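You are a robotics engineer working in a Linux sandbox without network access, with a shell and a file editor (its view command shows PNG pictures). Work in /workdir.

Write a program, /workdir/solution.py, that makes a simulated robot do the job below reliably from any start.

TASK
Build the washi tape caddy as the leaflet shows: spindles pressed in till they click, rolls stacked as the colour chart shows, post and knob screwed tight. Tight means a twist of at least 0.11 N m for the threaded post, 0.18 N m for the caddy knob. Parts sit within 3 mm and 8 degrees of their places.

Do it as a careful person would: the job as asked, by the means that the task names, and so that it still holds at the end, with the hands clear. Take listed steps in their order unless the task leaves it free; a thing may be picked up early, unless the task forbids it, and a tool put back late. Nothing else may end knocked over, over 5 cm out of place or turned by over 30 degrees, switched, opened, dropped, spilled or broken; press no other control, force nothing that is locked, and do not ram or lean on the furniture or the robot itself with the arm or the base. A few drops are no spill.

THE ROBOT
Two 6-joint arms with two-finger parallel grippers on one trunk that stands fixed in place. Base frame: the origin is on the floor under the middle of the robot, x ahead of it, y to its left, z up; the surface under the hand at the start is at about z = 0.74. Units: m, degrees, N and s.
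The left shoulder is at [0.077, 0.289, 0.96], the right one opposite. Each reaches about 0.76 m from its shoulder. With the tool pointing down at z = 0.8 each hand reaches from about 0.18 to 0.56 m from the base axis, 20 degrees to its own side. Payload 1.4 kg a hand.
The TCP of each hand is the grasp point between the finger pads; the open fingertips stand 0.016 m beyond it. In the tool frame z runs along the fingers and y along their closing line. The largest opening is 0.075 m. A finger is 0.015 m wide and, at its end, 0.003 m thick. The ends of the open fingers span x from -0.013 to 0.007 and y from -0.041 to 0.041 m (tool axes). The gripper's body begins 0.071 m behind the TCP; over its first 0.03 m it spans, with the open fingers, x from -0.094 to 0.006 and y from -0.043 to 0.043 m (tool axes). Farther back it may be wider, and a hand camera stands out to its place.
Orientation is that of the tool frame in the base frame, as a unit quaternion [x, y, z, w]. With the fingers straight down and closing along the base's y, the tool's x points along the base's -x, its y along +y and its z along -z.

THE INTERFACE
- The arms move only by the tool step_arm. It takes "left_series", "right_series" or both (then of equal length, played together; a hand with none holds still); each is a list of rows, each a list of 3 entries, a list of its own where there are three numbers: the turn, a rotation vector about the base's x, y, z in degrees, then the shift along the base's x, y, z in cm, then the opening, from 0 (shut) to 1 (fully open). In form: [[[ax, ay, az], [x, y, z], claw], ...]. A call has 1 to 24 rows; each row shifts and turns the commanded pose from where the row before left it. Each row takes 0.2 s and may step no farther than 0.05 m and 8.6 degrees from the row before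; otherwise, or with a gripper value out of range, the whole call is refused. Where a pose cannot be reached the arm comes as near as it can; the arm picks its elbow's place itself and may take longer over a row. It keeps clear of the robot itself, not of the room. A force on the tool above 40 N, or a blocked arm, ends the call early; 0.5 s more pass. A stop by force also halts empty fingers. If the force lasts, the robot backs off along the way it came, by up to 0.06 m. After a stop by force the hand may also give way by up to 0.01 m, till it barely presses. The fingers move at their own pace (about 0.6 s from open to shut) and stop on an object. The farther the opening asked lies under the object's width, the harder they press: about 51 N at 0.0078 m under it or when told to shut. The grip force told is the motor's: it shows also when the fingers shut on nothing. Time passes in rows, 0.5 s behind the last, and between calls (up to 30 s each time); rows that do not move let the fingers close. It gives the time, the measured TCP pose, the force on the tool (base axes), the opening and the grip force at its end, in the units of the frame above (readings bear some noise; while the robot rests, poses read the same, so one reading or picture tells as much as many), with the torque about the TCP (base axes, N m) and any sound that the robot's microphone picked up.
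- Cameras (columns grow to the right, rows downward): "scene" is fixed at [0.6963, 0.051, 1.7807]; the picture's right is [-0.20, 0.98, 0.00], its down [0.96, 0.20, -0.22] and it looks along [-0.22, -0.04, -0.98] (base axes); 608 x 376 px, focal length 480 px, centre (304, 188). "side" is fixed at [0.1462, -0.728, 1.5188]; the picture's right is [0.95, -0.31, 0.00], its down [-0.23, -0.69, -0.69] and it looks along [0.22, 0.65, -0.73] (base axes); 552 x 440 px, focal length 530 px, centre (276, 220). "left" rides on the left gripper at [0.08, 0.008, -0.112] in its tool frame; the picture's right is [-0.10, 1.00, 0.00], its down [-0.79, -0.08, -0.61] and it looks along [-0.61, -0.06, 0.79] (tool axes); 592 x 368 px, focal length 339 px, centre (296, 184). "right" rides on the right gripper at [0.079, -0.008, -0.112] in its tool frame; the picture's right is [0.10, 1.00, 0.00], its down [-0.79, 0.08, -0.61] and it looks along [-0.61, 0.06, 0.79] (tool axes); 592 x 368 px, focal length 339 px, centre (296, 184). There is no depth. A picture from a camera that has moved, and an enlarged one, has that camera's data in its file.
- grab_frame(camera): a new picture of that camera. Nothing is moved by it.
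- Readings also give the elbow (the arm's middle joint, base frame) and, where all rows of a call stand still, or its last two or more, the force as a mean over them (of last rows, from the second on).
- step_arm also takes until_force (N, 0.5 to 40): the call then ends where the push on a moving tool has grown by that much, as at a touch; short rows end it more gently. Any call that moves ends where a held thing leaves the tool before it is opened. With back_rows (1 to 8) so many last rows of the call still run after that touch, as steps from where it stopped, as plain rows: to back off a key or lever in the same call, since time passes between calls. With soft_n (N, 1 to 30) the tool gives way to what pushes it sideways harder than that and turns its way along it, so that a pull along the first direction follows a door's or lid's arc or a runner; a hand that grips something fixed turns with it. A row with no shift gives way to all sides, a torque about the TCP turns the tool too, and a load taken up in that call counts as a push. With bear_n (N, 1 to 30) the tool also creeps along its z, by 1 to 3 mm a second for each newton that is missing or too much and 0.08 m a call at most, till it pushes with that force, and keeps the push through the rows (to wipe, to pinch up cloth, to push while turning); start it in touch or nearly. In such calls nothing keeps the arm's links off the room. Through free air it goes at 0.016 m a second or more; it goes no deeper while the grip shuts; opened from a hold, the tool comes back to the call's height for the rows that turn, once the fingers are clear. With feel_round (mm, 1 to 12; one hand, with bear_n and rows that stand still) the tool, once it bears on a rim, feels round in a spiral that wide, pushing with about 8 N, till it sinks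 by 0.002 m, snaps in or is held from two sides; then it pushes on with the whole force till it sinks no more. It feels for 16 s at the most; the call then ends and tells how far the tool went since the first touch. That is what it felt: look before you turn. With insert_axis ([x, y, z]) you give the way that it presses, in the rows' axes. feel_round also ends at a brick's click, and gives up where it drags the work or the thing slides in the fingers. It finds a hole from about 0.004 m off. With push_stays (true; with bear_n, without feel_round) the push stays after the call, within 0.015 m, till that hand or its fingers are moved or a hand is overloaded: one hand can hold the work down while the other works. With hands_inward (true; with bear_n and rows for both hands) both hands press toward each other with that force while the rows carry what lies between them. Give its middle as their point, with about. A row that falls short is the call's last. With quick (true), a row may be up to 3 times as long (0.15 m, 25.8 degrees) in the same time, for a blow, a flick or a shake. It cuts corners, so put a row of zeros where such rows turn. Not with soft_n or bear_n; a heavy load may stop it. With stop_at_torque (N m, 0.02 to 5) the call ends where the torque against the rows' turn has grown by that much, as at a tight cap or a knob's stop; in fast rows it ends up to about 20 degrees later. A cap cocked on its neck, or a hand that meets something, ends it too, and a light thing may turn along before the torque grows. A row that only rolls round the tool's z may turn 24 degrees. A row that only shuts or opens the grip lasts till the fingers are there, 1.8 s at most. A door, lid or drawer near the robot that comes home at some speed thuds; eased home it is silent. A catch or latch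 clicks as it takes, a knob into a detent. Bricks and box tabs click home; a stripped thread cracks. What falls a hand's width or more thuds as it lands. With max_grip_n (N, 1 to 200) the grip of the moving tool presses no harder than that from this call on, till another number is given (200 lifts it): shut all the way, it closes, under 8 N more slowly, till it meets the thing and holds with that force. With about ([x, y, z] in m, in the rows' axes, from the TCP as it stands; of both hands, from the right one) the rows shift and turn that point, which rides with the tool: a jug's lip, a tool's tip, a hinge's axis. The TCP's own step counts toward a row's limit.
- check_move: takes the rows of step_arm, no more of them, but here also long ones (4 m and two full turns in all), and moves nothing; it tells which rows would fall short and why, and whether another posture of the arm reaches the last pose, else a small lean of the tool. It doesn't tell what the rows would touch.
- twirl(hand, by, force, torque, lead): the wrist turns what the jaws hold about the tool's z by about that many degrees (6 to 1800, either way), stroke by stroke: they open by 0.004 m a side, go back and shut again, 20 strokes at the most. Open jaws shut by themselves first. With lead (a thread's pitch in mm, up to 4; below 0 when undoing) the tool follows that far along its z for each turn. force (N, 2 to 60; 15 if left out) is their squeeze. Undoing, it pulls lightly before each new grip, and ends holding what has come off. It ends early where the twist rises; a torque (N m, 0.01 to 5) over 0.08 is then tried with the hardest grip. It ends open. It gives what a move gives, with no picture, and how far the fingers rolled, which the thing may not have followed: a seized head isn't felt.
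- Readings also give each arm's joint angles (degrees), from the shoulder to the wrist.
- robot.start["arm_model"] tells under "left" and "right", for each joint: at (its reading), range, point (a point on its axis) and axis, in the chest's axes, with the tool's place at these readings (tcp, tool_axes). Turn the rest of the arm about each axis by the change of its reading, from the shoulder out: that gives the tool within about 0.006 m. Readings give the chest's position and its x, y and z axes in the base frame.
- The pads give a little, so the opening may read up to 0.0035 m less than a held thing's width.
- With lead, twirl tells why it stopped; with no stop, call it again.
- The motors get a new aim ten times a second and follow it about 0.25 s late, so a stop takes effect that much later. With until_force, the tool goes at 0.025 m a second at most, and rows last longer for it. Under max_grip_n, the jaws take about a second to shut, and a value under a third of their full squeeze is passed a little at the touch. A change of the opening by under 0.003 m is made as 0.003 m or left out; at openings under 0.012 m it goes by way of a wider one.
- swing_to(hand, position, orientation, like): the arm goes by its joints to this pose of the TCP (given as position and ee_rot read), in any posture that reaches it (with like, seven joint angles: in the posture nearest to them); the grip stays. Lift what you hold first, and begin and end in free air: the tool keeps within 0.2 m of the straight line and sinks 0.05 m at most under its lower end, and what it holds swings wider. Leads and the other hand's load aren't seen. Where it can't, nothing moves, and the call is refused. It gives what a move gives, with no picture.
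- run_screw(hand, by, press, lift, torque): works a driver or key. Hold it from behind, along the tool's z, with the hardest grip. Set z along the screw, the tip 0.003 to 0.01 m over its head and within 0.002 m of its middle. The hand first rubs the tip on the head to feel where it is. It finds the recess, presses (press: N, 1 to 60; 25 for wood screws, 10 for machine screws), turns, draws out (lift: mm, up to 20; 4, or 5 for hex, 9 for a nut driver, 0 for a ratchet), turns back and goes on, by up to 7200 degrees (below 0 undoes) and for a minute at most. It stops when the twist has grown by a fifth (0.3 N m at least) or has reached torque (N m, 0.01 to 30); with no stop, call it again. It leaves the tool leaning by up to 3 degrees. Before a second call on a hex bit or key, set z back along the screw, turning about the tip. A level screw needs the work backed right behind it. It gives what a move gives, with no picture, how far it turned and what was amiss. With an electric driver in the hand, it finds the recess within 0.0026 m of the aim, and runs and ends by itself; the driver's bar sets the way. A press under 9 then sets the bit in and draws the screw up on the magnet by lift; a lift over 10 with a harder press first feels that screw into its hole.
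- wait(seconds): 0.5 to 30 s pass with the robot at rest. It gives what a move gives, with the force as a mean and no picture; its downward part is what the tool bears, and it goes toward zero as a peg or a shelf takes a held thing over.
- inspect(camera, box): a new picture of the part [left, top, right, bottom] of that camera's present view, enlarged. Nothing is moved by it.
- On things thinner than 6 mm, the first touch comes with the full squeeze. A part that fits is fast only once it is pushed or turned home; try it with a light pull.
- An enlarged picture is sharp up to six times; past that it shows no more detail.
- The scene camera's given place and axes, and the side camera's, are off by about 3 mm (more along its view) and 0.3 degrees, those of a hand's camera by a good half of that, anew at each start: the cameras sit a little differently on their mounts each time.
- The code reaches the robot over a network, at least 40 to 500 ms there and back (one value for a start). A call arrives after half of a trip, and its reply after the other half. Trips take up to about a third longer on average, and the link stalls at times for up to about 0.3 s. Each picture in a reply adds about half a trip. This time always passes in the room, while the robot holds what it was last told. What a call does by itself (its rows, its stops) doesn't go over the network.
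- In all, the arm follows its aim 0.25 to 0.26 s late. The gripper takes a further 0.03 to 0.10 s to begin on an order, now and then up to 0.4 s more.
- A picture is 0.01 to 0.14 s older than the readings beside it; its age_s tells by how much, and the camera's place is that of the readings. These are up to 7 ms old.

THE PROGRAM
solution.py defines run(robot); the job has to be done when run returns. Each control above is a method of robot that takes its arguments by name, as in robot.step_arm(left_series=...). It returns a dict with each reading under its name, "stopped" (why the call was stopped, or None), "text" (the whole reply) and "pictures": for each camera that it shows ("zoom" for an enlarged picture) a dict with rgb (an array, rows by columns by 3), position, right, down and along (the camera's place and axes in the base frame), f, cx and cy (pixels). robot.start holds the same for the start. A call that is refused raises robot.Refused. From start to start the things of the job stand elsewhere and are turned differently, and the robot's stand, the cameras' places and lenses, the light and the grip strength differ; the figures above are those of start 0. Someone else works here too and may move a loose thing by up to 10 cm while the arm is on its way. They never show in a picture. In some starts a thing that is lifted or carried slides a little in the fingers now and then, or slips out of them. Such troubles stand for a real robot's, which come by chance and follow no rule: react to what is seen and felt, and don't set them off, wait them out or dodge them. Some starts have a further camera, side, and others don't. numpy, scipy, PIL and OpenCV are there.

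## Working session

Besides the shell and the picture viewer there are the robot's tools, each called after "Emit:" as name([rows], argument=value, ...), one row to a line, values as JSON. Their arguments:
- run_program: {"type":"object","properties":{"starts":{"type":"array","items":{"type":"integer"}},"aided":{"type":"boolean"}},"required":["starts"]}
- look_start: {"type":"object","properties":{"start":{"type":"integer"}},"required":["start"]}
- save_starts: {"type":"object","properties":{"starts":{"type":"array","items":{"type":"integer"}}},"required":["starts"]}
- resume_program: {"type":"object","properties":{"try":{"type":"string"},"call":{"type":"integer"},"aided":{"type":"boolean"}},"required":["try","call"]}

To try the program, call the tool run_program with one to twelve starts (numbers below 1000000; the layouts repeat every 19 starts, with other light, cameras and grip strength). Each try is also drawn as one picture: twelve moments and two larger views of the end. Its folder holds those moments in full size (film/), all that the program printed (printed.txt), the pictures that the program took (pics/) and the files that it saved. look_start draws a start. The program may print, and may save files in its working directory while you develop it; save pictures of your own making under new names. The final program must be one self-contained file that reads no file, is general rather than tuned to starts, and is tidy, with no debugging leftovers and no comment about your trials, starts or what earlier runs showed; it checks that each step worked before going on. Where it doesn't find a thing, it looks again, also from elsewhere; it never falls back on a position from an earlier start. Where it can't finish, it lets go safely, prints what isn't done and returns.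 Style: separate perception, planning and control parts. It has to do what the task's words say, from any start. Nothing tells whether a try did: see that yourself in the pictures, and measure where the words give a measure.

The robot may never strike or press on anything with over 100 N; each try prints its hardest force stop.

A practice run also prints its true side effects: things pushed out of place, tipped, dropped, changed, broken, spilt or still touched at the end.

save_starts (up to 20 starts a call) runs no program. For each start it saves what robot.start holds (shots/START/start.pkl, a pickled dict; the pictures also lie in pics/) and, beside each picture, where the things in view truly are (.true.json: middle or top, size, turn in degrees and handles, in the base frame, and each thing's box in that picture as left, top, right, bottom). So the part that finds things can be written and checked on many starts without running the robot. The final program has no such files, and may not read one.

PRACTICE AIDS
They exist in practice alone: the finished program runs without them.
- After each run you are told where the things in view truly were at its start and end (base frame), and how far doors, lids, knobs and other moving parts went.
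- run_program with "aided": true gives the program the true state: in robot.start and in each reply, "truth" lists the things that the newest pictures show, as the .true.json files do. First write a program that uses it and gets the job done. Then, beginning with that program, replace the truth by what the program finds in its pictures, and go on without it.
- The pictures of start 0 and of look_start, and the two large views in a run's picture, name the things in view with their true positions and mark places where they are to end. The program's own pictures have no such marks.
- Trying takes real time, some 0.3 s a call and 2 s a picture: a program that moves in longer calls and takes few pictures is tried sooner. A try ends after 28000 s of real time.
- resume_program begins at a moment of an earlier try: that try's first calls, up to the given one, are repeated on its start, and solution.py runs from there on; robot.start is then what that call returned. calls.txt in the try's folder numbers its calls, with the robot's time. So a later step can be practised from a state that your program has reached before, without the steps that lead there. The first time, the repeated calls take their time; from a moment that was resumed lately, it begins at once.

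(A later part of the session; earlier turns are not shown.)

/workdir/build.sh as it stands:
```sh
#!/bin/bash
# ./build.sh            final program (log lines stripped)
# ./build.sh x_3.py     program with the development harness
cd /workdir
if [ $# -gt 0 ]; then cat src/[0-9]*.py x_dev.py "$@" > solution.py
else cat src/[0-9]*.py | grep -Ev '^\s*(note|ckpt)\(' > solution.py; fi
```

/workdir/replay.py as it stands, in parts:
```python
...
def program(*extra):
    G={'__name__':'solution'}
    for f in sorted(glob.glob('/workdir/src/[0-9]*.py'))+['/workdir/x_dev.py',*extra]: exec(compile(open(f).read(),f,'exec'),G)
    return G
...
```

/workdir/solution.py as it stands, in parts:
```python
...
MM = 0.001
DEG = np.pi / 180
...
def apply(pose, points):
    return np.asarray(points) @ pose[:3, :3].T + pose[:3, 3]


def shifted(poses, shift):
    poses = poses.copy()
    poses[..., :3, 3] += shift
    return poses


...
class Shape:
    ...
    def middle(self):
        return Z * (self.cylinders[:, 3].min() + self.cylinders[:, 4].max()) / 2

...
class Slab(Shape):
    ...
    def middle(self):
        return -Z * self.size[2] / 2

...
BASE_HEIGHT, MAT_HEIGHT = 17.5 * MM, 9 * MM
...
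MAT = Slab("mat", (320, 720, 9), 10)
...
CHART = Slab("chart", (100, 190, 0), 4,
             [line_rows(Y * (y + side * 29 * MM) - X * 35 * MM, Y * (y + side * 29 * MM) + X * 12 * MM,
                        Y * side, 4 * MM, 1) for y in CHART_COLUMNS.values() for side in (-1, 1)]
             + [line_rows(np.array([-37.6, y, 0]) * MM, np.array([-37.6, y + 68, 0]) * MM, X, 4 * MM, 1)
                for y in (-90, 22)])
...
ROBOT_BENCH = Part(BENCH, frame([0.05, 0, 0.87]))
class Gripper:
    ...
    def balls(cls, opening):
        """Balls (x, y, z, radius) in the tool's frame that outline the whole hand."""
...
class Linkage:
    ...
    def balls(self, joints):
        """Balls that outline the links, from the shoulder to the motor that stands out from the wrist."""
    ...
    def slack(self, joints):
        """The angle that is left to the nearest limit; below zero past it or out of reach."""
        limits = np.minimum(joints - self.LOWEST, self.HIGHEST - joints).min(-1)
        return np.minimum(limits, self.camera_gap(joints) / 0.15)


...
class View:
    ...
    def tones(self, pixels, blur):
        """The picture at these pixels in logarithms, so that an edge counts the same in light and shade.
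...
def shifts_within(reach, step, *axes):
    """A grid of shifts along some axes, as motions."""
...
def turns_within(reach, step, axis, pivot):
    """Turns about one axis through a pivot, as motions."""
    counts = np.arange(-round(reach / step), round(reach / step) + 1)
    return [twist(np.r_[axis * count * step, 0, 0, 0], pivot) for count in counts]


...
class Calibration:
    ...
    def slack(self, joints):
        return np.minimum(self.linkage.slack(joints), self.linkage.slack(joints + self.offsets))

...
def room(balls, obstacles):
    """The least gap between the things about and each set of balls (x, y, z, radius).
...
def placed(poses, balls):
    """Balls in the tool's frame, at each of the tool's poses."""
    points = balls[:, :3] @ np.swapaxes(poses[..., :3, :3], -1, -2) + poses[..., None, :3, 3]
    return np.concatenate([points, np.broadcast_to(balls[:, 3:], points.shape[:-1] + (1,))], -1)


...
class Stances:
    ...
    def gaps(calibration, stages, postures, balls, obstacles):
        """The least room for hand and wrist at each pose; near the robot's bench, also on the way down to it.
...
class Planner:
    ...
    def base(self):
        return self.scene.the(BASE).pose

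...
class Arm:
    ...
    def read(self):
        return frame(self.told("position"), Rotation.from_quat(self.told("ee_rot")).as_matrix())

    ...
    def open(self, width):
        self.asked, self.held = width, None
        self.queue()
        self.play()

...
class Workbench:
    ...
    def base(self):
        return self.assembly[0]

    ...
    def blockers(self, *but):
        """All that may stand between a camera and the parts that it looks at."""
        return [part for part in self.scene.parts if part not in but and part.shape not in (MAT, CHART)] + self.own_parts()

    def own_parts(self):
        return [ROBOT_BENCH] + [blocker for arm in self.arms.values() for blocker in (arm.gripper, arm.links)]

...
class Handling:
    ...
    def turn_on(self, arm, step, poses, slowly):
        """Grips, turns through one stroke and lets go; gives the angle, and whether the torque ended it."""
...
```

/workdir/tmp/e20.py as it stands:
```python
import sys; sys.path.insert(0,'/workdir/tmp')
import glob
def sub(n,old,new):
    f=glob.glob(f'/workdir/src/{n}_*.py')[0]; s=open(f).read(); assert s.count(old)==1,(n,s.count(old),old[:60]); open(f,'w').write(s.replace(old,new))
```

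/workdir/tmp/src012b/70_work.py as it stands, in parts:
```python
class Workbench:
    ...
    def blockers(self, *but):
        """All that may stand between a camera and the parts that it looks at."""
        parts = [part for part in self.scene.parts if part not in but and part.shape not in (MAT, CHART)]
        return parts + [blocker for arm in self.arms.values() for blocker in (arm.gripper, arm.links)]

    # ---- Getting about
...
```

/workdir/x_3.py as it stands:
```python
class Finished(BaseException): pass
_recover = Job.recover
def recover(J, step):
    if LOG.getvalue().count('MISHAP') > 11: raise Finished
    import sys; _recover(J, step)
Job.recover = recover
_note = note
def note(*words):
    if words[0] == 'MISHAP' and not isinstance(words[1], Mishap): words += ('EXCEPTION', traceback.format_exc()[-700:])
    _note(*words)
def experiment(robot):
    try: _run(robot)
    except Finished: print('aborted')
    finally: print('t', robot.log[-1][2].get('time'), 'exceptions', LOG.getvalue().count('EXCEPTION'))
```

```bash
cd /workdir; cat src/50_plan.py
```

```text
# ======================================================================================
# PLANNING
# ======================================================================================

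class Step:
    """One step of the leaflet: a part and its seat on the base.

    On its way down the part has to find a peg or a hole at each of the entries. They, and the
    height clear at which it is free of everything, are in MM above the seat. It finds them from
    as far aside as its play and as far turned as its swing, and then sinks past them by more
    than its bite. It counts as home where it is seen within the tolerance of its seat.
    """

    HOVER = 20 * MM
    PLAY = {POST: 1.2 * MM, SPINDLE: 1.2 * MM, ROLL: 4.5 * MM, PLATE: 1.6 * MM, KNOB: 1.2 * MM}
    TOLERANCE = {POST: 1.5 * MM, SPINDLE: 2.5 * MM, ROLL: 2.5 * MM, PLATE: 2.0 * MM, KNOB: 2.0 * MM}

    def __init__(self, name, shape, seat, entries, clear=None, colour=None):
        self.name, self.shape, self.seat, self.colour = name, shape, frame(seat), colour
        self.entries, self.clear = np.array(entries) * MM, (clear or entries[0]) * MM
        self.lift, self.play, self.tolerance = self.clear + self.HOVER, self.PLAY[shape], self.TOLERANCE[shape]
        self.bite, self.swing = -0.5 * MM if shape is KNOB else 1.5 * MM, 1.5 * DEG * (shape is PLATE)
        self.part, self.fastened, self.failures = None, False, []


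def leaflet_steps(chart):
    sockets = {stack: heading(angle) * SOCKET_RADIUS for stack, angle in SOCKETS.items()}
    steps = [Step("post", POST, np.zeros(3), [9.5])]
    steps += [Step(f"{stack} spindle", SPINDLE, socket, [10]) for stack, socket in sockets.items()]
    steps += [Step(f"{colour} roll", ROLL, socket + Z * level * ROLL_HEIGHT, [66 - 15 * level], 74 - 15 * level, colour)
              for stack, socket in sockets.items() for level, colour in enumerate(chart[stack])]
    return steps + [Step("plate", PLATE, Z * POST_HEIGHT, [16, 8]),
                    Step("knob", KNOB, Z * (POST_HEIGHT + PLATE.thickness), [8])]


def room(balls, obstacles):
    """The least gap between the things about and each set of balls (x, y, z, radius).

    The surfaces that parts rest on count as a little farther: fingertips have to go near them.
    """
    flat = balls.reshape(-1, 4)
    gaps = np.minimum(flat[:, 2] - flat[:, 3] - TABLE_HEIGHT + 2 * MM, 0.03)
    for part in obstacles:
        near = np.flatnonzero(((flat[:, :3] - part.middle) ** 2).sum(1) < (part.shape.extent + 0.03 + flat[:, 3]) ** 2)
        if len(near):
            allowance = 2 * MM * (part.shape in (MAT, CHART, BASE)) - 6 * MM * (part.shape in (BENCH, LEAFLET))
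            gaps[near] = np.minimum(gaps[near], part.gap(flat[near, :3]) - flat[near, 3] + allowance)
    return gaps.reshape(balls.shape[:-1]).min(-1)


def placed(poses, balls):
    """Balls in the tool's frame, at each of the tool's poses."""
    points = balls[:, :3] @ np.swapaxes(poses[..., :3, :3], -1, -2) + poses[..., None, :3, 3]
    return np.concatenate([points, np.broadcast_to(balls[:, 3:], points.shape[:-1] + (1,))], -1)


def bench_room(poses, balls):
    """The least gap between the robot's bench and some balls, at each of the tool's poses."""
    balls = placed(poses, balls)
    return (ROBOT_BENCH.gap(balls[..., :3]) - balls[..., 3]).min(-1)


def raised(poses, height):
    return shifted(poses, Z * height)


def backed(poses, heights):
    """Where a hand is on its way down to some poses: above, or behind its fingers if they point under the robot's bench."""
    fingers = poses[..., :3, 2]
    slanting = (fingers[..., 0] < 0) & (ROBOT_BENCH.gap(poses[..., :3, 3]) < 0.11)
    way = Z + slanting[..., None] * fingers * [1, 1, 0] / np.minimum(fingers[..., 2:], -0.7)
    return shifted(poses, way * np.asarray(heights)[..., None])


def spins(angles):
    """Turns about z, as poses."""
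    return np.array([frame(rotation=turn(Z * angle)) for angle in angles])


class Grasps:
    """The ways to hold a shape, as poses of the tool in the shape's frame.

    Each may be turned about the shape's axis by any of the turns, which changes nothing
    for the shape.
    """

    def __init__(self, shape, width, squeeze, points, pad, leans, floor=-100, turns=36, slides=(0,), push=0, blind=()):
        """points: (x, z, cost) on the shape, which meet the fingers at the tool's z = pad; all in MM.

        The fingertips stay above the height floor of the shape. It may be let go short of its
        seat by any of the slides, and at its seat the hand must be able to press with push (N).
        At the blind leans, a shape that is held at a positive x hides its seat from the hand's camera.
        """
        self.width, self.squeeze, self.push, self.screws = width * MM, squeeze, push, shape in (POST, KNOB)
        self.turns, self.slides = spins(np.arange(turns) * 2 * np.pi / turns), np.array(slides) * MM
        tips = np.array([(-7, 0, 16), (5.5, 0, 16)]) * MM
        holds, costs = [], []
        for (x, z, cost), lean in itertools.product(points, leans):
            hold = frame(np.array([x, 0, z]) * MM, tool_turn(0, lean * DEG)) @ frame(np.array([1, 0, -pad]) * MM)
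            hold = raised(hold, max(floor * MM - apply(hold, tips)[:, 2].min(), 0))
            if (shape.gap(apply(hold, Gripper.BULK[:, :3])) - Gripper.BULK[:, 3]).min() > 0:
                holds.append(frame(rotation=turn(Z * np.pi * (x < 0))) @ hold)
                costs.append(cost + abs(lean) / 100 + 0.6 * (push > 0 and abs(lean) > 50) + 1.5 * (x > 0 and lean in blind))
        self.holds, self.costs = np.array(holds), np.array(costs)


ALL_ROUND = [*range(-135, -24, 10), *range(0, 76, 5), *range(85, 136, 10)]
GRASPS = {
    ROLL: Grasps(ROLL, 40, 15, [(0, 9, 0), (0, 12.5, 0.6)], 9, range(-55, 56, 5), floor=2, slides=(0, 14, 28)),
    SPINDLE: Grasps(SPINDLE, 23, 45, [(0, 44, 0.1), (0, 54, 0.6), (0, 33, 0), (0, 22, 0.5)], 9, ALL_ROUND, push=22),
    POST: Grasps(POST, 20, 45, [(0, 48, 0), (0, 34, 0.4)], 10, ALL_ROUND, push=10),
    KNOB: Grasps(KNOB, 32, 30, [(0, 22, 0)], 7, ALL_ROUND, push=10),
    PLATE: Grasps(PLATE, 32, 30, [(32, 4, 0), (-32, 4, 0), (43, 4, 0.4), (-43, 4, 0.4)], 10, range(-30, 56, 5),
                  floor=-2.5, turns=3, blind=range(-25, 31)),
}


class Stances:
    """The poses from which one arm can hold a part where it is, and what each costs."""

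    LEAST_SLACK, LEAST_ROOM, EASY = 2.5 * DEG, 3 * MM, 2.5

    def __init__(self, calibration, part, obstacles, lift, margin, holds=None, turns=None, push=0, screens=()):
        """The hand comes down by lift, its fingers open by margin on each side of the part.

        Before it comes down, its camera should see the part past the screens.
        """
        grasps = GRASPS[part.shape]
        holds, turns = grasps.holds if holds is None else holds, grasps.turns if turns is None else turns
        self.poses = part.pose @ turns[None] @ holds[:, None]
        self.costs, self.surcharges = np.full(self.poses.shape[:2], np.inf), np.zeros(len(holds))
        usable = np.flatnonzero((abs(self.poses[..., 2, 1]) < 0.45) & (self.poses[..., 2, 2] < -0.2))
        poses = self.poses.reshape(-1, 4, 4)[usable]
        stages = np.array([backed(poses, share * (lift - turns[usable % len(turns), 2, 3])) for share in (0, 0.5, 1)])
        postures = calibration.joints(stages)
        slack = calibration.slack(postures).min(0)
        if push:
            slack = np.minimum(slack, calibration.slack(postures[0] + calibration.linkage.wind_up(postures[0], push)))
        reached = slack > self.LEAST_SLACK
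        usable, stages, postures, slack = usable[reached], stages[:, reached], postures[:, reached], slack[reached]
        if len(usable):
            obstacles = [other for other in obstacles if length(other.middle - part.middle) < 0.33 + other.shape.extent]
            gaps = self.gaps(calibration, stages, postures, Gripper.balls(grasps.width + 2 * margin), obstacles)
            cramped = np.minimum(1.5 * np.exp(-(gaps - self.LEAST_ROOM) / (2.5 * MM)), 1000)
            self.costs.flat[usable] = cramped + 3 * np.exp(-slack / (6 * DEG)) + (stages[0, :, 2, 1] / 0.3) ** 2
            for spot, screen in itertools.product(thinned(part.face, 5), screens):
                self.costs.flat[usable] += 0.6 * screen.hides(stages[-1, :, :3] @ Linkage.CAMERA, spot)
            self.costs += turns[:, 2, 3] / (10 * MM)

    @staticmethod
    def gaps(calibration, stages, postures, balls, obstacles):
        """The least room for hand and wrist at each pose; near the robot's bench, also on the way down to it.

        They have to clear that bench both truly and by their readings, which the robot itself goes by.
        """
        distance, gaps = ROBOT_BENCH.gap(stages[0, :, :3, 3]).min(), []
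        for poses, joints in zip(stages, postures):
            if not gaps or distance < 0.11:
                gaps += [room(placed(poses, balls), obstacles), room(calibration.links(joints)[:, -5:], obstacles) - 6 * MM]
            if distance < 0.25:
                gaps += [bench_room(tool, balls) - 6 * MM for tool in (poses, calibration.linkage.tool(joints))]
        return np.min(gaps, axis=0)

    @property
    def best(self):
        """For each hold, the cost of its best turn."""
        return self.costs.min(1) + self.surcharges

    def pose(self, hold):
        return self.poses[hold, self.costs[hold].argmin()]


class Transfer:
    """How one hand takes a part on: the tool's pose at the part, and what it all costs.

    stop is a pose on the mat where the part has to be laid down first, or None.
    """

    def __init__(self, hand, pick, cost, stop=None):
        self.hand, self.pick, self.cost, self.stop = hand, pick, cost, stop


class Planner:
    """Chooses hands, grasps and ways among the things of a scene."""

    PICK_LIFT, PICK_MARGIN, PLACE_MARGIN = 45 * MM, 6 * MM, 3 * MM
    FAIR_COST, RELAY_COST, WORST_COST = 5.0, 1.5, 40.0
    SIDE_LIMIT = 0.63

    def __init__(self, scene, calibrations):
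        self.scene, self.calibrations = scene, calibrations
        self.fixtures, self.lookouts, self.idlers, self.watchers = [ROBOT_BENCH], {}, {}, {}

    @property
    def base(self):
        return self.scene.the(BASE).pose

    def take_stock(self):
        """Notes what stays on the table for good."""
        self.fixtures = [ROBOT_BENCH, leaflet_behind(self.scene.the(MAT))]
        self.fixtures += [Part(POST_PIN, post.pose) for post in self.scene.all(POST)]
        self.fixtures += [Part(PLATE_RISER, plate.pose) for plate in self.scene.all(PLATE)]
        self.choose_lookouts()

    def choose_lookouts(self):
        """Notes where each arm waits and watches while the other works."""
        for hand, other in zip(HANDS, HANDS[::-1]):
            linkage = self.calibrations[hand].linkage
            self.lookouts[hand] = joints = self.lookout(hand, self.base[:3, 3] + Z * 0.1)
            balls = np.r_[linkage.balls(joints), placed(linkage.tool(joints), Gripper.balls(0.05)[::3])]
            self.idlers[other] = Part(Cluster(balls + [0, 0, 0, 0.04]), np.eye(4))
            self.watchers[other] = (linkage.tool(joints) @ linkage.CAMERA)[:3]

    def obstacles(self, *but):
        return [part for part in self.scene.parts if part not in but] + self.fixtures

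    # ---- Grasps

    def picks(self, hand, part, pose, holds=None):
        """The stances for taking a part up from a pose, or for laying it down there."""
        obstacles, part = self.obstacles(part), part.at(pose)
        screens = [other for other in obstacles if other.shape in (BENCH, POST, SPINDLE)
                   and other.middle[2] > part.middle[2] + 15 * MM and other.gap(part.middle[None])[0] < 0.12]
        return Stances(self.calibrations[hand], part, obstacles + [self.idlers[hand]],
                       self.PICK_LIFT, self.PICK_MARGIN, holds, screens=screens)

    def places(self, hand, part, step, holds=None):
        """The stances for putting a part on its seat."""
        grasps = GRASPS[part.shape]
        releases = np.concatenate([raised(grasps.turns, slide) for slide in grasps.slides
                                   if slide == 0 or slide < step.entries[-1] - 7 * MM])
        stances = Stances(self.calibrations[hand], part.at(self.base @ step.seat), self.obstacles(part), step.lift,
                          self.PLACE_MARGIN, holds, releases, grasps.push)
        if grasps.screws:
            stances.surcharges = np.maximum(30 / ((stances.costs < Stances.EASY).sum(1) + 0.5) - 2, 0)
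        return stances

    def release(self, hand, part, step, grip):
        """The part's pose for letting it go from a grip, and its cost.

        If may be, the other hand's camera has it in sight, and looks across the way that the hand's own does.
        """
        grasps, stances = GRASPS[part.shape], self.places(hand, part, step, inverse(grip)[None])
        cost, watcher = stances.best[0], self.watchers[hand]
        skin = apply(grip, part.shape.skin(12 * MM))
        for k, pose in enumerate(stances.poses[0]):
            if not grasps.screws and stances.costs[0, k] < self.WORST_COST:
                own, side = unit((np.array([pose[:3] @ Linkage.CAMERA, watcher]) - pose[:3, 3])[:, :2])
                hidden = Gripper(pose, grasps.width).hides(apply(pose, skin), watcher).mean()
                stances.costs[0, k] += 1.5 * hidden + 0.8 * (own @ side) ** 2 * (part.shape is SPINDLE)
        note("place", stances.best[0], "lean", angle_between(stances.pose(0)[:3, 2], -Z) / DEG)
        return stances.pose(0) @ grip, cost

    def hold_costs(self, hand, step):
        """What each hold costs in itself; more if it is like one that has failed again at this step."""
        grasps = GRASPS[step.shape]
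        leans = np.arccos(-grasps.holds[:, 2, 2])
        return grasps.costs + sum(2.5 * (abs(leans - np.arccos(-hold[2, 2])) < 12 * DEG) + 0.5
                                  for failed, hold in step.failures[1:] if failed == hand)

    def choose(self, parts, step):
        """The part that is easiest to bring to the step's seat, and its next move."""
        for relay in (False, True):
            part, transfer = min(((part, self.transfer(part, step, relay)) for part in parts), key=lambda pair: pair[1].cost)
            if transfer.cost < self.FAIR_COST:
                break
        return part, transfer

    def transfer(self, part, step, relay):
        """The next move of a part: to its seat, or with relay to a place from which it can get there."""
        costs = {hand: self.hold_costs(hand, step) for hand in HANDS}
        picks = {hand: self.picks(hand, part, part.pose) for hand in HANDS}
        places = {hand: self.places(hand, part, step) for hand in HANDS}

        def cheapest(first, second):
            totals = {hand: first[hand].best + second[hand].best + costs[hand] for hand in HANDS}
            hand = min(HANDS, key=lambda hand: totals[hand].min())
            return Transfer(hand, first[hand].pose(totals[hand].argmin()), totals[hand].min())

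        direct = best = cheapest(picks, places)
        least = sum(min((ends[hand].best + costs[hand]).min() for hand in HANDS) for ends in (picks, places))
        for stop in self.stops(part) if relay else ():
            between = {hand: self.picks(hand, part, stop) for hand in HANDS}
            there, onward = cheapest(picks, between), cheapest(between, places)
            cost = max(there.cost, onward.cost) + self.RELAY_COST
            if cost < best.cost and onward.cost < max(self.FAIR_COST, direct.cost / 2):
                best = Transfer(there.hand, there.pick, cost, stop)
            if best.cost < max(self.FAIR_COST, least):
                break
        return best

    def regrip(self, part, step):
        """How to take hold of a part that stands on its seat but isn't home."""
        places = {hand: self.places(hand, part, step) for hand in HANDS}
        totals = {hand: places[hand].best + self.hold_costs(hand, step) for hand in HANDS}
        hand = min(HANDS, key=lambda hand: totals[hand].min())
        pick = places[hand].pose(totals[hand].argmin())
        hold = GRASPS[part.shape].holds[totals[hand].argmin()]
        return Transfer(hand, shifted(pick, part.pose[:3, 3] - (pick @ inverse(hold))[:3, 3]), totals[hand].min())

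    def stroke(self, hand, part, hold, sweep):
        """The angles from its present pose through which a hand can turn an upright part clockwise, by up to sweep."""
        angles = np.arange(200, -161, -4) * DEG
        costs = Stances(self.calibrations[hand], part, self.obstacles(part), 12 * MM, self.PICK_MARGIN,
                        hold[None], spins(angles), GRASPS[part.shape].push).costs[0]
        near = (costs + abs(angles) / (20 * DEG)).argmin()
        blocked = np.r_[-1, np.flatnonzero(costs > min(max(Stances.EASY, costs[near] + 0.5), self.WORST_COST)), len(angles)]
        angles = angles[blocked[blocked <= near].max() + 1:blocked[blocked >= near].min()]
        spare = max(len(angles) - int(sweep / (4 * DEG)), 0) // 2
        return angles[spare:len(angles) - spare]

    def landing(self, hand, part, grip, stops):
        """The tool's pose for laying a held part down at one of the stops, and that stop; None if there is none.

        Where the grip doesn't let the part lie flat, it is let go just above the stop, or tilted till the fingers point down.
        """
        skin = part.shape.skin(6 * MM)
        for rise, tilt in ((0, 0), (8, 0), (0, 30), (0, 60), (0, 180), (20, 0), (35, 0), (50, 0)):
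            options = []
            for stop in stops:
                fingers = min(stop[:3, :3] @ GRASPS[part.shape].turns[:, :3, :3] @ grip[2, :3], key=lambda way: way[2])
                righting = turn_vector(turn_onto(fingers, -Z))
                pose = twist(np.r_[unit(righting) * min(length(righting), tilt * DEG), 0, 0, 0], apply(stop, part.shape.middle)) @ stop
                pose = raised(pose, rise * MM + apply(stop, skin)[:, 2].min() - apply(pose, skin)[:, 2].min())
                options.append((self.picks(hand, part, pose, inverse(grip)[None]), stop))
                if options[-1][0].best[0] < Stances.EASY:
                    break
            options = [option for option in options if option[0].best[0] < self.WORST_COST]
            if options:
                stances, stop = min(options, key=lambda option: option[0].best[0])
                note("set down", part.name, stop[:3, 3], stances.best[0], rise, tilt)
                return stances.pose(0), stop
        return None

    def stops(self, part):
        """Poses in which a part may be set down on the mat, the roomiest first."""
        mat, shape = self.scene.the(MAT), part.shape
        others = [other for other in self.obstacles(part) if other.shape not in (MAT, CHART)]
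        spots = np.array([(x, y, mat.pose[2, 3] + 8 * MM)
                          for x in np.arange(0.27, 0.6, 0.015) for y in np.arange(-0.3, 0.301, 0.015)])
        gaps = np.min([other.gap(spots) for other in others], axis=0)
        rim = np.min(MAT.size[:2] / 2 - abs(apply(inverse(mat.pose), spots)[:, :2]), axis=1)
        merits = np.minimum(gaps - shape.extent, 0.03) - 0.1 * np.linalg.norm(spots[:, :2] - [0.4, 0], axis=1)
        merits[(gaps < 0.6 * shape.extent + 8 * MM) | (rim < 0.5 * shape.extent + 6 * MM)] = -np.inf
        lying = shape is SPINDLE or (shape is POST and part.axis[2] < 0.5)
        for _ in range(10):
            spot = spots[merits.argmax()]
            if np.isfinite(merits.max()):
                ways = (90, 12) if lying else (0, 4, 120) if shape is PLATE else (0,)
                for pose in resting_poses(shape, *ways):
                    pose = shifted(pose, np.r_[spot[:2], mat.pose[2, 3] - TopView.LEVEL])
                    skin = apply(pose, shape.skin(6 * MM))
                    if min(other.gap(skin).min() for other in others) > 8 * MM:
                        yield pose
            merits[np.linalg.norm(spots - spot, axis=1) < 0.05] = -np.inf

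    # ---- Ways

    def hover(self, part, pick, lift):
        """Where a hand stops over a pick to look at the part: farther out if the robot's bench would hide it."""
        poses = [shifted(backed(pick, lift), X * out * MM) for out in (0, 15, 30, 45)]
        return next((pose for pose in poses if exposure(part, pose[:3] @ Linkage.CAMERA, [ROBOT_BENCH]) > 0.7), poses[-1])

    def sidestep(self, part, pick):
        """For a low part whose neighbours leave a finger little room, the shift that takes it clear of them; else None."""
        neighbours = self.scene.screens(part)
        if not neighbours or not (part.lying or part.shape is ROLL):
            return None
        fingers = apply(pick, Gripper.balls(GRASPS[part.shape].width + 2 * self.PICK_MARGIN)[:, :3])
        shifts = np.outer([0, -11, 11], unit(pick[:3, 1] * [1, 1, 0])) * MM
        gaps = np.array([min(other.gap(fingers + shift).min() for other in neighbours) for shift in shifts])
        return shifts[gaps.argmax()] if gaps[0] < 6 * MM and gaps.max() > gaps[0] + 2 * MM else None

    def way_out(self, hand, pose, height):
        """Where open fingers go to leave an upright part: upwards, and to or fro as far as the arm needs."""
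        calibration, back = self.calibrations[hand], np.cross(Z, pose[:3, 1])
        back *= np.sign(back @ (calibration.linkage.origin - pose[:3, 3]))
        poses = np.array([shifted(pose, height * (up * Z + share * back))
                          for up in (1, 0.6, 0.3) for share in (0, 0.25, -0.25, 0.5, -0.5, 0.8)])
        joints = calibration.joints(poses)
        gaps = np.minimum(*(bench_room(tool, Gripper.balls(0.055)) for tool in (poses, calibration.linkage.tool(joints))))
        return poses[(np.minimum(calibration.slack(joints), Stances.LEAST_SLACK) + 10 * np.minimum(gaps, 6 * MM)).argmax()]

    def route(self, hand, start, goal, balls, obstacles):
        """Joint readings from start to goal: straight where there is room, else in an arch."""
        calibration, share = self.calibrations[hand], np.linspace(0, 1, 81)[:, None]
        linkage, routes = calibration.linkage, []
        low = np.minimum(linkage.LOWEST + 3 * DEG, np.minimum(start, goal))
        high = np.maximum(linkage.HIGHEST - 3 * DEG, np.maximum(start, goal))
        arches = [(rise, way) for rise in (6, 12, 19, 28, 40)
                  for way in ((0, -1, 0, 0.5, 0, 0), (0, -1.6, 1, 0.5, 0, 0), (0, 0, -1.6, 0.8, 0, 0))]
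        for rise, way in [(0, np.zeros(6)), *arches]:
            eased = share * share * (3 - 2 * share)
            joints = start + eased * (goal - start) + np.sin(np.pi * share).clip(0) ** 0.8 * rise * DEG * np.array(way)
            joints = np.clip(joints, low, high)
            poses = calibration.stand @ linkage.tool(joints[::2] + calibration.offsets)
            gaps = np.min([room(placed(poses, balls), obstacles), room(calibration.links(joints[::2]), obstacles),
                           bench_room(linkage.tool(joints[::2]), balls) + 12 * MM,
                           self.SIDE_LIMIT - abs(poses[:, 1, 3]), linkage.camera_gap(joints[::2]) + 22 * MM], axis=0)
            gone = np.r_[0, np.cumsum(np.linalg.norm(np.diff(poses[:, :3, 3], axis=0), axis=1))]
            needed = np.minimum(np.minimum(gaps[0] + 0.25 * gone, gaps[-1] + 0.25 * (gone[-1] - gone)), 27 * MM) - 2 * MM
            routes.append(((gaps - needed).min(), joints))
            note("  route", len(routes), routes[-1][0] / MM, gaps.min() / MM) if len(routes) == 16 and max(r[0] for r in routes) < 0 and not note("  TIGHT", max(r[0] for r in routes) / MM, gaps[0] / MM, gaps[-1] / MM) else None
            if routes[-1][0] >= 0:
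                break
        return max(routes, key=lambda route: route[0])[1]

    # ---- Places to look from

    def parking(self, hand):
        """Joint readings at which the arm is out of the scene camera's way."""
        linkage = self.calibrations[hand].linkage
        yaw = 95 * DEG * np.sign(linkage.origin[1])
        return linkage.joints(frame(np.r_[(linkage.origin + 0.17 * heading(yaw))[:2], 1.0], tool_turn(yaw, 0)))

    def lookout(self, hand, target):
        """Joint readings at which the hand's camera watches a place from the arm's own side."""
        calibration = self.calibrations[hand]
        side, poses = np.sign(calibration.linkage.origin[1]), []
        for x, z in itertools.product(np.arange(0.2, 0.52, 0.03), (1.0, 1.04)):
            eye = np.array([x, side * np.clip(side * target[1] + 0.48, 0.44, 0.55), z])
            sight = target - eye
            lean = angle_between(sight, -Z) - 30 * DEG
            rotation = tool_turn(bearing(sight), lean)
            poses.append(frame(eye - rotation @ calibration.camera[:3, 3], rotation))
        poses = np.array(poses)
        joints = calibration.joints(poses)
        merits = np.minimum(calibration.slack(joints), 12 * DEG) + 0.2 * poses[:, 0, 3]
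        return joints[merits.argmax()]

    def overviews(self, hand, heights):
        """Joint readings at which the hand's camera looks down on the table, the tool's poses, and where it looks."""
        calibration = self.calibrations[hand]
        side = np.sign(calibration.linkage.origin[1])
        grid = itertools.product(np.arange(0.25, self.base[0, 3] + 0.04, 0.05), np.arange(-0.14, 0.43, 0.08), heights,
                                 np.arange(-150, 151, 30) * DEG, np.arange(-30, 51, 20) * DEG)
        poses = np.array([frame((x, side * y, z), tool_turn(yaw, lean)) for x, y, z, yaw, lean in grid])
        joints = calibration.linkage.joints(poses)
        eyes, sights = poses[:, :3] @ np.r_[calibration.camera[:3, 3], 1], poses[:, :3, :3] @ [-0.4, 0, 0.92]
        hits = eyes + sights * (self.base[2, 3] - eyes[:, 2:]) / np.minimum(sights[:, 2:], -0.01)
        usable = (calibration.linkage.slack(joints) > 10 * DEG) & (sights[:, 2] < -0.3) & (eyes[:, 0] < self.base[0, 3] + 0.1)
        return joints[usable], poses[usable], hits[usable]

    def calibration_stances(self, hand, count):
        """Joint readings, as unlike as may be, at which the hand's camera sees the parts from above."""
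        joints, _, hits = self.overviews(hand, (0.92, 0.96))
        joints = joints[(abs(hits[:, 0] - self.base[0, 3] + 0.05) < 0.15) & (abs(hits[:, 1] - self.base[1, 3]) < 0.3)]
        scaled = joints / [1, 0.7, 0.7, 0.7, 0.8, 1.4]
        chosen = [np.linalg.norm(scaled - scaled.mean(0), axis=1).argmin()]
        while len(chosen) < count:
            chosen.append(np.linalg.norm(scaled[:, None] - scaled[chosen], axis=2).min(1).argmax())
        return joints[chosen]

    def search_stances(self, hints):
        """Hands and joint readings, one after the other, that show the most of what is not yet seen of the table.

        The places of the hints count most, and the mat, where the scene camera misses little, least.
        """
        spots = Search.grid(0.03)
        needs = np.where(self.scene.ground(spots) > TABLE_HEIGHT, 0.4, 1.0) * np.where(spots[:, 0] < 0.3, 2, 1)
        for hint in hints:
            needs += 12 * (np.linalg.norm(spots - hint, axis=1) < 0.07)
        stances, sights = [], []
        for hand in HANDS:
            joints, poses, _ = (thinned(values, 500) for values in self.overviews(hand, (0.96, 1.02)))
            for stance, pose in zip(joints, self.calibrations[hand].true(poses)):
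                stances.append((hand, stance))
                sights.append(self.sight(pose @ self.calibrations[hand].camera, spots))
        while True:
            best = (np.array(sights) @ needs).argmax()
            needs = needs * (1 - 0.9 * sights[best])
            yield stances[best]

    def sight(self, camera, spots):
        """How well a hand's camera at a pose shows some spots, from 0 to 1. The fingers fill the picture's lower middle."""
        local = apply(inverse(camera), spots)
        across, down = (local[:, :2] / np.maximum(local[:, 2:], 1e-3)).T
        free = (abs(across) < 0.72) & (down > -0.45) & (down < np.clip(1.2 * abs(across) - 0.5, -0.17, 0.1))
        free &= ~ROBOT_BENCH.hides(spots, camera[:3, 3])
        return free * np.interp(np.linalg.norm(local, axis=1), (0.42, 0.52), (1, 0))
```

```bash
cd /workdir; grep -n "STUD_HEIGHT\|BASE_HEIGHT\|PEG_LENGTH" src/* x_*.py mock.py replay.py | cut -c1-200; sed -n 255,345p src/20_geometry.py; awk 'length>124 {print FILENAME": "FNR": "length}' solution.py
```

```text
src/20_geometry.py:309:BASE_HEIGHT, MAT_HEIGHT = 17.5 * MM, 9 * MM
src/20_geometry.py:310:STUD_HEIGHT, POST_HEIGHT, PEG_LENGTH, ROLL_HEIGHT = 9.5 * MM, 66 * MM, 10 * MM, 15 * MM
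        return -Z * self.size[2] / 2

    @property
    def extent(self):
        return length(self.size) / 2

    def skin(self, spacing):
        return np.concatenate([self.rim[:, :3], self.rim[:, :3] - Z * self.size[2]])

    def edges(self, eye):
        near = ((eye - self.rim[:, :3]) * self.rim[:, 6:9]).sum(1) > 0
        foot = self.rim[near & (self.size[2] > 0)]
        foot[:, 2] = -self.size[2]
        return np.concatenate([self.rim, foot, *self.marks])

    def hides(self, points, eye):
        ray = np.where(abs(eye - points) < 1e-9, 1e-9, eye - points)
        sides = [(self.middle + sign * (self.size / 2 - 0.4 * MM) - points) / ray for sign in (-1, 1)]
        enter, leave = np.minimum(*sides).max(1), np.maximum(*sides).min(1)
        return (np.maximum(enter, 0) < np.minimum(leave, 1)) & (self.size[2] > 0)

    def gap(self, points):
        out = abs(points - self.middle) - self.size / 2
        return np.linalg.norm(np.maximum(out, 0), axis=-1) + np.minimum(out.max(-1), 0)


class Cluster(Shape):
    """A rough stand-in for something bulky, made of balls (x, y, z, radius)."""

    name = "arm"

    def __init__(self, balls):
        self.centres, self.radii = balls[:, None, :3], balls[:, 3:]

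    @property
    def middle(self):
        return self.centres.mean(0)[0]

    @property
    def extent(self):
        return float((np.linalg.norm(self.centres - self.middle, axis=2) + self.radii).max())

    def hides(self, points, eye):
        sight = points - eye
        share = np.clip(((self.centres - eye) * sight).sum(2) / (sight ** 2).sum(1), 0, 1)
        return (np.linalg.norm(eye + share[..., None] * sight - self.centres, axis=2) < self.radii).any(0)

    def gap(self, points):
        return (np.linalg.norm(points - self.centres, axis=2) - self.radii).min(0)


TABLE_HEIGHT = 0.74
SOCKET_RADIUS = 45 * MM
SOCKETS = {"back": 0.0, "left": 120 * DEG, "right": -120 * DEG}
BASE_HEIGHT, MAT_HEIGHT = 17.5 * MM, 9 * MM
STUD_HEIGHT, POST_HEIGHT, PEG_LENGTH, ROLL_HEIGHT = 9.5 * MM, 66 * MM, 10 * MM, 15 * MM

BASE = Turned("base", [(0, -17.5, 0), (72, -17.5, 0), (72, -2, "smooth"), (70, 0, "smooth"),
                       (3, 0, "hollow"), (3, 8, "hollow"), (2, 9.5, "hollow"), (0, 9.5, 0)], 4,
              holes=[(heading(angle) * SOCKET_RADIUS, 6.1 * MM) for angle in SOCKETS.values()])
POST = Turned("post", [(0, 0, 0), (10, 0, 0), (10, 11, 0), (10, 66, 0), (2.9, 66, "hollow"),
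                       (2.9, 80.5, "hollow"), (2, 82, "smooth"), (0, 82, 0)], 1.5)
SPINDLE = Turned("spindle", [(0, -10, 0), (4.9, -10, "smooth"), (5.9, -9, "smooth"), (5.9, 0, "hollow"),
                             (11.5, 0, 0), (11.5, 63, "smooth"), (9.5, 66, "smooth"), (4, 66, "hollow"),
                             (4, 72, "smooth"), (2.8, 74, "smooth"), (0, 74, 0)], 1.5)
ROLL = Turned("roll", [(0, 0, 0), (20, 0, 0), (20, 15, 0), (13.25, 15, 1), (0, 15, 0)], 2)
KNOB = Turned("knob", [(0, 0, 0), (9, 0, 0), (9, 11, 0), (16, 17.5, "smooth"), (16, 29, "smooth"),
                       (14.5, 32, "smooth"), (8, 35, "smooth"), (0, 35.5, 0)], 1.5)
PLATE = Star()
POST_PIN = Turned("post's pin", [(0, 0, 0), (3, 0, 0), (3, 9, 0), (0, 9, 0)], 2)
PLATE_RISER = Turned("plate's riser", [(0, -8, 0), (15, -8, 0), (15, 0, 0), (0, 0, 0)], 2)
MAT = Slab("mat", (320, 720, 9), 10)
RACK_HOLES = np.outer([-65, 0, 65], Y) * MM
RACK = Slab("rack", (36, 180, 12), 4, [circle_rows(hole, 6.5 * MM, 2 * MM, 1) for hole in RACK_HOLES])
CHART_COLUMNS = {"back": 0.0, "left": 62 * MM, "right": -62 * MM}
CHART_ROWS = np.array([-28.2, -11.6, 5.0, 21.6]) * MM
CHART = Slab("chart", (100, 190, 0), 4,
             [line_rows(Y * (y + side * 29 * MM) - X * 35 * MM, Y * (y + side * 29 * MM) + X * 12 * MM,
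                        Y * side, 4 * MM, 1) for y in CHART_COLUMNS.values() for side in (-1, 1)]
             + [line_rows(np.array([-37.6, y, 0]) * MM, np.array([-37.6, y + 68, 0]) * MM, X, 4 * MM, 1)
                for y in (-90, 22)])
LEAFLET = Slab("leaflet", (330, 480, 6), 10)
BENCH = Slab("robot's bench", (240, 870, 54), 10)


class Part:
    """One thing on the table: a shape at a pose."""

    def __init__(self, shape, pose, colour=None):
        self.shape, self.pose, self.colour = shape, pose, colour

solution.py: 499: 128
solution.py: 926: 127
solution.py: 1109: 127
solution.py: 1122: 130
solution.py: 1123: 129
solution.py: 1345: 126
solution.py: 1694: 125
solution.py: 1745: 126
solution.py: 1753: 135
solution.py: 1869: 126
solution.py: 2262: 131
solution.py: 2330: 134
solution.py: 2576: 125
```

```bash
cd /workdir/tmp; python - <<'E'
from e20 import sub
sub('20','''BASE_HEIGHT, MAT_HEIGHT = 17.5 * MM, 9 * MM
STUD_HEIGHT, POST_HEIGHT, PEG_LENGTH, ROLL_HEIGHT = 9.5 * MM, 66 * MM, 10 * MM, 15 * MM
''','''MAT_HEIGHT, POST_HEIGHT, ROLL_HEIGHT = 9 * MM, 66 * MM, 15 * MM
''')
sub('70','''        """Lowers a roll or the plate as far as the fingers have room, and lets it go."""
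        part = arm.held
''','''        """Lowers a roll or the plate as far as the fingers have room, and lets it go."""
''')
E
cd ..; ./build.sh; awk 'length>120 {print FNR": "$0}' solution.py
```

```text
442:                     + [(15, 0, -115, 12), (35, 0, -115, 12), (55, 0, -115, 12), (83, -6, -116, 22), (83, 6, -116, 22)]) * MM
498:             for start, end, outward, spacing in ((inner, tip, Z, 0.2), (tip, bend, Y * side, 1.5), (bend, root, Y * side, 2.5)):
709:         before, centre, after = np.split(view.tones(np.concatenate([lines - sideways, lines, lines + sideways]), blur), 3)
854:         column, row = (np.clip(pixels[:, k] / self.stride + 1, 0, self.field.shape[1 - k] - 1).astype(int) for k in (0, 1))
925:         """How much each cell has the colour of a shape's wood, pale or dark, judged against the mat; None for other shapes."""
1108:         fit = best_of(fit, seek_edges([part], views, part.middle, doubt, MM, blockers, shifts_within(8 * MM, MM, X, Y), tilts))
1121:         tilts = [tilt for axis in around(np.arange(4) * 45 * DEG) for tilt in turns_within(20 * DEG, 10 * DEG, axis, part.middle)]
1122:         tipped = seek_edges([part], [view], part.middle, doubt + spread([5, 5, 0], [0, 0, 3]), 1.5 * MM, blockers, shifts, tilts)
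1344:         far = view.eye + 0.4 * np.dstack([(spots - view.centre) / view.focal, np.ones(spots.shape[:2])]) @ view.pose[:3, :3].T
1498:     """Where a hand is on its way down to some poses: above, or behind its fingers if they point under the robot's bench."""
1533:                 costs.append(cost + abs(lean) / 100 + 0.6 * (push > 0 and abs(lean) > 50) + 1.5 * (x > 0 and lean in blind))
1589:                 gaps += [room(placed(poses, balls), obstacles), room(calibration.links(joints)[:, -5:], obstacles) - 6 * MM]
1693:             part, transfer = min(((part, self.transfer(part, step, relay)) for part in parts), key=lambda pair: pair[1].cost)
1736:         blocked = np.r_[-1, np.flatnonzero(costs > min(max(Stances.EASY, costs[near] + 0.5), self.WORST_COST)), len(angles)]
1744:         Where the grip doesn't let the part lie flat, it is let go just above the stop, or tilted till the fingers point down.
1752:                 pose = twist(np.r_[unit(righting) * min(length(righting), tilt * DEG), 0, 0, 0], apply(stop, part.shape.middle)) @ stop
1790:         return next((pose for pose in poses if exposure(part, pose[:3] @ Linkage.CAMERA, [ROBOT_BENCH]) > 0.7), poses[-1])
1793:         """For a low part whose neighbours leave a finger little room, the shift that takes it clear of them; else None."""
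1809:         gaps = np.minimum(*(bench_room(tool, Gripper.balls(0.055)) for tool in (poses, calibration.linkage.tool(joints))))
1810:         return poses[(np.minimum(calibration.slack(joints), Stances.LEAST_SLACK) + 10 * np.minimum(gaps, 6 * MM)).argmax()]
1829:             needed = np.minimum(np.minimum(gaps[0] + 0.25 * gone, gaps[-1] + 0.25 * (gone[-1] - gone)), 27 * MM) - 2 * MM
1868:         usable = (calibration.linkage.slack(joints) > 10 * DEG) & (sights[:, 2] < -0.3) & (eyes[:, 0] < self.base[0, 3] + 0.1)
1902:         """How well a hand's camera at a pose shows some spots, from 0 to 1. The fingers fill the picture's lower middle."""
2154:         return [part for part in self.scene.parts if part not in but and part.shape not in (MAT, CHART)] + self.own_parts()
2261:                          self.blockers(*self.assembly), shifts_within(shift, 3 * MM, X, Y), turns_within(spin, 4 * DEG, Z, centre))
2282:         fit = best_of(*(fit_edges(self.assembly, [view], centre, doubt, reach, blockers) for reach in (2.5 * MM, 7 * MM)))
2329:                           shifts_within(16 * MM, 1.5 * MM, axes[:, 0], axes[:, 2]), turns_within(21 * DEG, 3 * DEG, axes[:, 1], pads))
2380:         """Lowers the open fingers round a part and shuts them. If one lands on a neighbour, they take the part aside."""
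2574:             turned, stopped = self.turn_on(arm, step, shifted(poses, np.linspace(0, 1, len(poses))[:, None] * pull), proving)
```

```bash
cd /workdir; cp solution.py tmp/before.py; cat > tmp/wrap.py <<'E'
import glob
BR=[ # (line ending to break before)
('(55, 0, -115, 12), (83, -6, -116, 22)', '(83, -6, -116, 22)', 23),
('(tip, bend, Y * side, 1.5), (bend, root', '(bend, root', 49),
('np.split(view.tones(np.concatenate([lines - sideways', 'view.tones(', 12),
('self.field.shape[1 - k] - 1).astype(int) for k in (0, 1))', 'for k in (0, 1))', 23),
('doubt, MM, blockers, shifts_within(8 * MM', 'shifts_within(8', 38),
('* 45 * DEG) for tilt in turns_within(20', 'for tilt in turns', 17),
('[0, 0, 3]), 1.5 * MM, blockers, shifts, tilts)', '1.5 * MM, blockers', 28),
('far = view.eye + 0.4 * np.dstack', 'np.ones(spots', 42),
('abs(lean) > 50) + 1.5 * (x > 0', '+ 1.5 * (x > 0', 29),
('gaps += [room(placed(poses, balls), obstacles), room(calibration', 'room(calibration', 25),
('for part in parts), key=lambda pair: pair[1].cost)', 'key=lambda', 33),
('self.WORST_COST)), len(angles)]', 'len(angles)]', 24),
('0, 0, 0], apply(stop, part.shape.middle)) @ stop', 'apply(stop', 29),
('[ROBOT_BENCH]) > 0.7), poses[-1])', 'poses[-1])', 20),
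('Gripper.balls(0.055)) for tool in', 'for tool in', 28),
('Stances.LEAST_SLACK) + 10 * np.minimum', '+ 10 * np', 22),
('needed = np.minimum(np.minimum(gaps[0]', '27 * MM) -', 32),
('self.blockers(*self.assembly), shifts_within(shift, 3 * MM, X, Y), turns', 'turns_within', 25),
('doubt, reach, blockers) for reach in (2.5', 'for reach in', 24),
('axes[:, 2]), turns_within(21', 'turns_within', 26),
]
SUB=[
('''"""How much each cell has the colour of a shape's wood, pale or dark, judged against the mat; None for other shapes."""''',
 '''"""How much each cell has the colour of a shape's wood, judged against the mat; None for other shapes."""'''),
('''"""Where a hand is on its way down to some poses: above, or behind its fingers if they point under the robot's bench."""''',
 '''"""Where a hand is on its way down to some poses: above, or behind its fingers if they point under the bench."""'''),
('''Where the grip doesn't let the part lie flat, it is let go just above the stop, or tilted till the fingers point down.''',
 '''Where the grip doesn't let the part lie flat, it is let go just above the stop, or tilted
        till the fingers point down.'''),
('''"""For a low part whose neighbours leave a finger little room, the shift that takes it clear of them; else None."""''',
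 '''"""For a low part whose neighbours leave a finger little room, the shift that takes it clear; else None."""'''),
('''"""How well a hand's camera at a pose shows some spots, from 0 to 1. The fingers fill the picture's lower middle."""''',
 '''"""How well a hand's camera at a pose shows some spots past the fingers, from 0 to 1."""'''),
('''"""Lowers the open fingers round a part and shuts them. If one lands on a neighbour, they take the part aside."""''',
 '''"""Lowers the open fingers round a part and shuts them. If one lands on a neighbour, they go aside."""'''),
('''        usable = (calibration.linkage.slack(joints) > 10 * DEG) & (sights[:, 2] < -0.3) & (eyes[:, 0] < self.base[0, 3] + 0.1)
''','''        usable = (calibration.linkage.slack(joints) > 10 * DEG) & (sights[:, 2] < -0.3)
        usable &= eyes[:, 0] < self.base[0, 3] + 0.1
'''),
('''        return [part for part in self.scene.parts if part not in but and part.shape not in (MAT, CHART)] + self.own_parts()
''','''        parts = [part for part in self.scene.parts if part not in but and part.shape not in (MAT, CHART)]
        return parts + self.own_parts()
'''),
('''            turned, stopped = self.turn_on(arm, step, shifted(poses, np.linspace(0, 1, len(poses))[:, None] * pull), proving)
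''','''            poses = shifted(poses, np.linspace(0, 1, len(poses))[:, None] * pull)
            turned, stopped = self.turn_on(arm, step, poses, proving)
'''),
]
files={f:open(f).read() for f in glob.glob('/workdir/src/[0-9]*.py')}
for key,at,ind in BR:
    hits=[(f,l) for f,s in files.items() for l in s.split('\n') if key in l]
    assert len(hits)==1,(key,hits)
    f,l=hits[0]; k=l.rindex(at)
    files[f]=files[f].replace(l,l[:k].rstrip()+'\n'+' '*ind+l[k:])
for a,b in SUB:
    hits=[f for f,s in files.items() if a in s]; assert len(hits)==1,a
    files[hits[0]]=files[hits[0]].replace(a,b)
for f,s in files.items(): open(f,'w').write(s)
E
python tmp/wrap.py; ./build.sh; awk 'length>120 {print FNR": "$0}' solution.py; python - <<'E'
import ast,difflib
a,b=(ast.unparse(ast.parse(open(f).read())).split('\n') for f in ('/workdir/tmp/before.py','/workdir/solution.py'))
for l in difflib.unified_diff(a,b,n=0,lineterm=''):
    if not l.startswith('@@'): print(l[:150])
E
diff tmp/before.py solution.py | grep '^>' | cut -c1-130; python tmp/lint.py; rm -rf tmp/src_033; cp -r src tmp/src_033; cp solution.py tmp/final_033.py
```

```text
--- 
+++ 
-        """How much each cell has the colour of a shape's wood, pale or dark, judged against the mat; None for other shapes."""
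+        """How much each cell has the colour of a shape's wood, judged against the mat; None for other shapes."""
-    """Where a hand is on its way down to some poses: above, or behind its fingers if they point under the robot's bench."""
+    """Where a hand is on its way down to some poses: above, or behind its fingers if they point under the bench."""
-        Where the grip doesn't let the part lie flat, it is let go just above the stop, or tilted till the fingers point down.
+        Where the grip doesn't let the part lie flat, it is let go just above the stop, or tilted
+        till the fingers point down.
-        """For a low part whose neighbours leave a finger little room, the shift that takes it clear of them; else None."""
+        """For a low part whose neighbours leave a finger little room, the shift that takes it clear; else None."""
-        usable = (calibration.linkage.slack(joints) > 10 * DEG) & (sights[:, 2] < -0.3) & (eyes[:, 0] < self.base[0, 3] + 0.1)
+        usable = (calibration.linkage.slack(joints) > 10 * DEG) & (sights[:, 2] < -0.3)
+        usable &= eyes[:, 0] < self.base[0, 3] + 0.1
-        """How well a hand's camera at a pose shows some spots, from 0 to 1. The fingers fill the picture's lower middle."""
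+        """How well a hand's camera at a pose shows some spots past the fingers, from 0 to 1."""
-        return [part for part in self.scene.parts if part not in but and part.shape not in (MAT, CHART)] + self.own_parts()
+        parts = [part for part in self.scene.parts if part not in but and part.shape not in (MAT, CHART)]
+        return parts + self.own_parts()
-        """Lowers the open fingers round a part and shuts them. If one lands on a neighbour, they take the part aside."""
+        """Lowers the open fingers round a part and shuts them. If one lands on a neighbour, they go aside."""
-            turned, stopped = self.turn_on(arm, step, shifted(poses, np.linspace(0, 1, len(poses))[:, None] * pull), proving)
+            poses = shifted(poses, np.linspace(0, 1, len(poses))[:, None] * pull)
+            turned, stopped = self.turn_on(arm, step, poses, proving)
>                     + [(15, 0, -115, 12), (35, 0, -115, 12), (55, 0, -115, 12),
>                        (83, -6, -116, 22), (83, 6, -116, 22)]) * MM
>             for start, end, outward, spacing in ((inner, tip, Z, 0.2), (tip, bend, Y * side, 1.5),
>                                                  (bend, root, Y * side, 2.5)):
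>         before, centre, after = np.split(
>             view.tones(np.concatenate([lines - sideways, lines, lines + sideways]), blur), 3)
>         column, row = (np.clip(pixels[:, k] / self.stride + 1, 0, self.field.shape[1 - k] - 1).astype(int)
>                        for k in (0, 1))
>         """How much each cell has the colour of a shape's wood, judged against the mat; None for other shapes."""
>         fit = best_of(fit, seek_edges([part], views, part.middle, doubt, MM, blockers,
>                                       shifts_within(8 * MM, MM, X, Y), tilts))
>         tilts = [tilt for axis in around(np.arange(4) * 45 * DEG)
>                  for tilt in turns_within(20 * DEG, 10 * DEG, axis, part.middle)]
>         tipped = seek_edges([part], [view], part.middle, doubt + spread([5, 5, 0], [0, 0, 3]),
>                             1.5 * MM, blockers, shifts, tilts)
>         far = view.eye + 0.4 * np.dstack([(spots - view.centre) / view.focal,
>                                           np.ones(spots.shape[:2])]) @ view.pose[:3, :3].T
>     """Where a hand is on its way down to some poses: above, or behind its fingers if they point under the bench."""
>                 costs.append(cost + abs(lean) / 100 + 0.6 * (push > 0 and abs(lean) > 50)
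>                              + 1.5 * (x > 0 and lean in blind))
>                 gaps += [room(placed(poses, balls), obstacles),
>                          room(calibration.links(joints)[:, -5:], obstacles) - 6 * MM]
>             part, transfer = min(((part, self.transfer(part, step, relay)) for part in parts),
>                                  key=lambda pair: pair[1].cost)
>         blocked = np.r_[-1, np.flatnonzero(costs > min(max(Stances.EASY, costs[near] + 0.5), self.WORST_COST)),
>                         len(angles)]
>         Where the grip doesn't let the part lie flat, it is let go just above the stop, or tilted
>         till the fingers point down.
>                 pose = twist(np.r_[unit(righting) * min(length(righting), tilt * DEG), 0, 0, 0],
>                              apply(stop, part.shape.middle)) @ stop
>         return next((pose for pose in poses if exposure(part, pose[:3] @ Linkage.CAMERA, [ROBOT_BENCH]) > 0.7),
>                     poses[-1])
>         """For a low part whose neighbours leave a finger little room, the shift that takes it clear; else None."""
>         gaps = np.minimum(*(bench_room(tool, Gripper.balls(0.055))
>                             for tool in (poses, calibration.linkage.tool(joints))))
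>         return poses[(np.minimum(calibration.slack(joints), Stances.LEAST_SLACK)
>                       + 10 * np.minimum(gaps, 6 * MM)).argmax()]
>             needed = np.minimum(np.minimum(gaps[0] + 0.25 * gone, gaps[-1] + 0.25 * (gone[-1] - gone)),
>                                 27 * MM) - 2 * MM
>         usable = (calibration.linkage.slack(joints) > 10 * DEG) & (sights[:, 2] < -0.3)
>         usable &= eyes[:, 0] < self.base[0, 3] + 0.1
>         """How well a hand's camera at a pose shows some spots past the fingers, from 0 to 1."""
>         parts = [part for part in self.scene.parts if part not in but and part.shape not in (MAT, CHART)]
>         return parts + self.own_parts()
>                          self.blockers(*self.assembly), shifts_within(shift, 3 * MM, X, Y),
>                          turns_within(spin, 4 * DEG, Z, centre))
>         fit = best_of(*(fit_edges(self.assembly, [view], centre, doubt, reach, blockers)
>                         for reach in (2.5 * MM, 7 * MM)))
>                           shifts_within(16 * MM, 1.5 * MM, axes[:, 0], axes[:, 2]),
>                           turns_within(21 * DEG, 3 * DEG, axes[:, 1], pads))
>         """Lowers the open fingers round a part and shuts them. If one lands on a neighbour, they go aside."""
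>             poses = shifted(poses, np.linspace(0, 1, len(poses))[:, None] * pull)
>             turned, stopped = self.turn_on(arm, step, poses, proving)
unused top ['run']
unused local skin 286 {'spacing'}
unused local edges 504 {'eye'}
undefined __init__ 1219 {'WORKSPACE'}
undefined lead 2062 {'PACE', 'TURN_PACE'}
undefined follow 2099 {'PACE'}
undefined move 2112 {'PACE'}
unused local press_home 2564 {'release'}
unused local screw_home 2584 {'release'}
lines 2806 long 0 max 120
```

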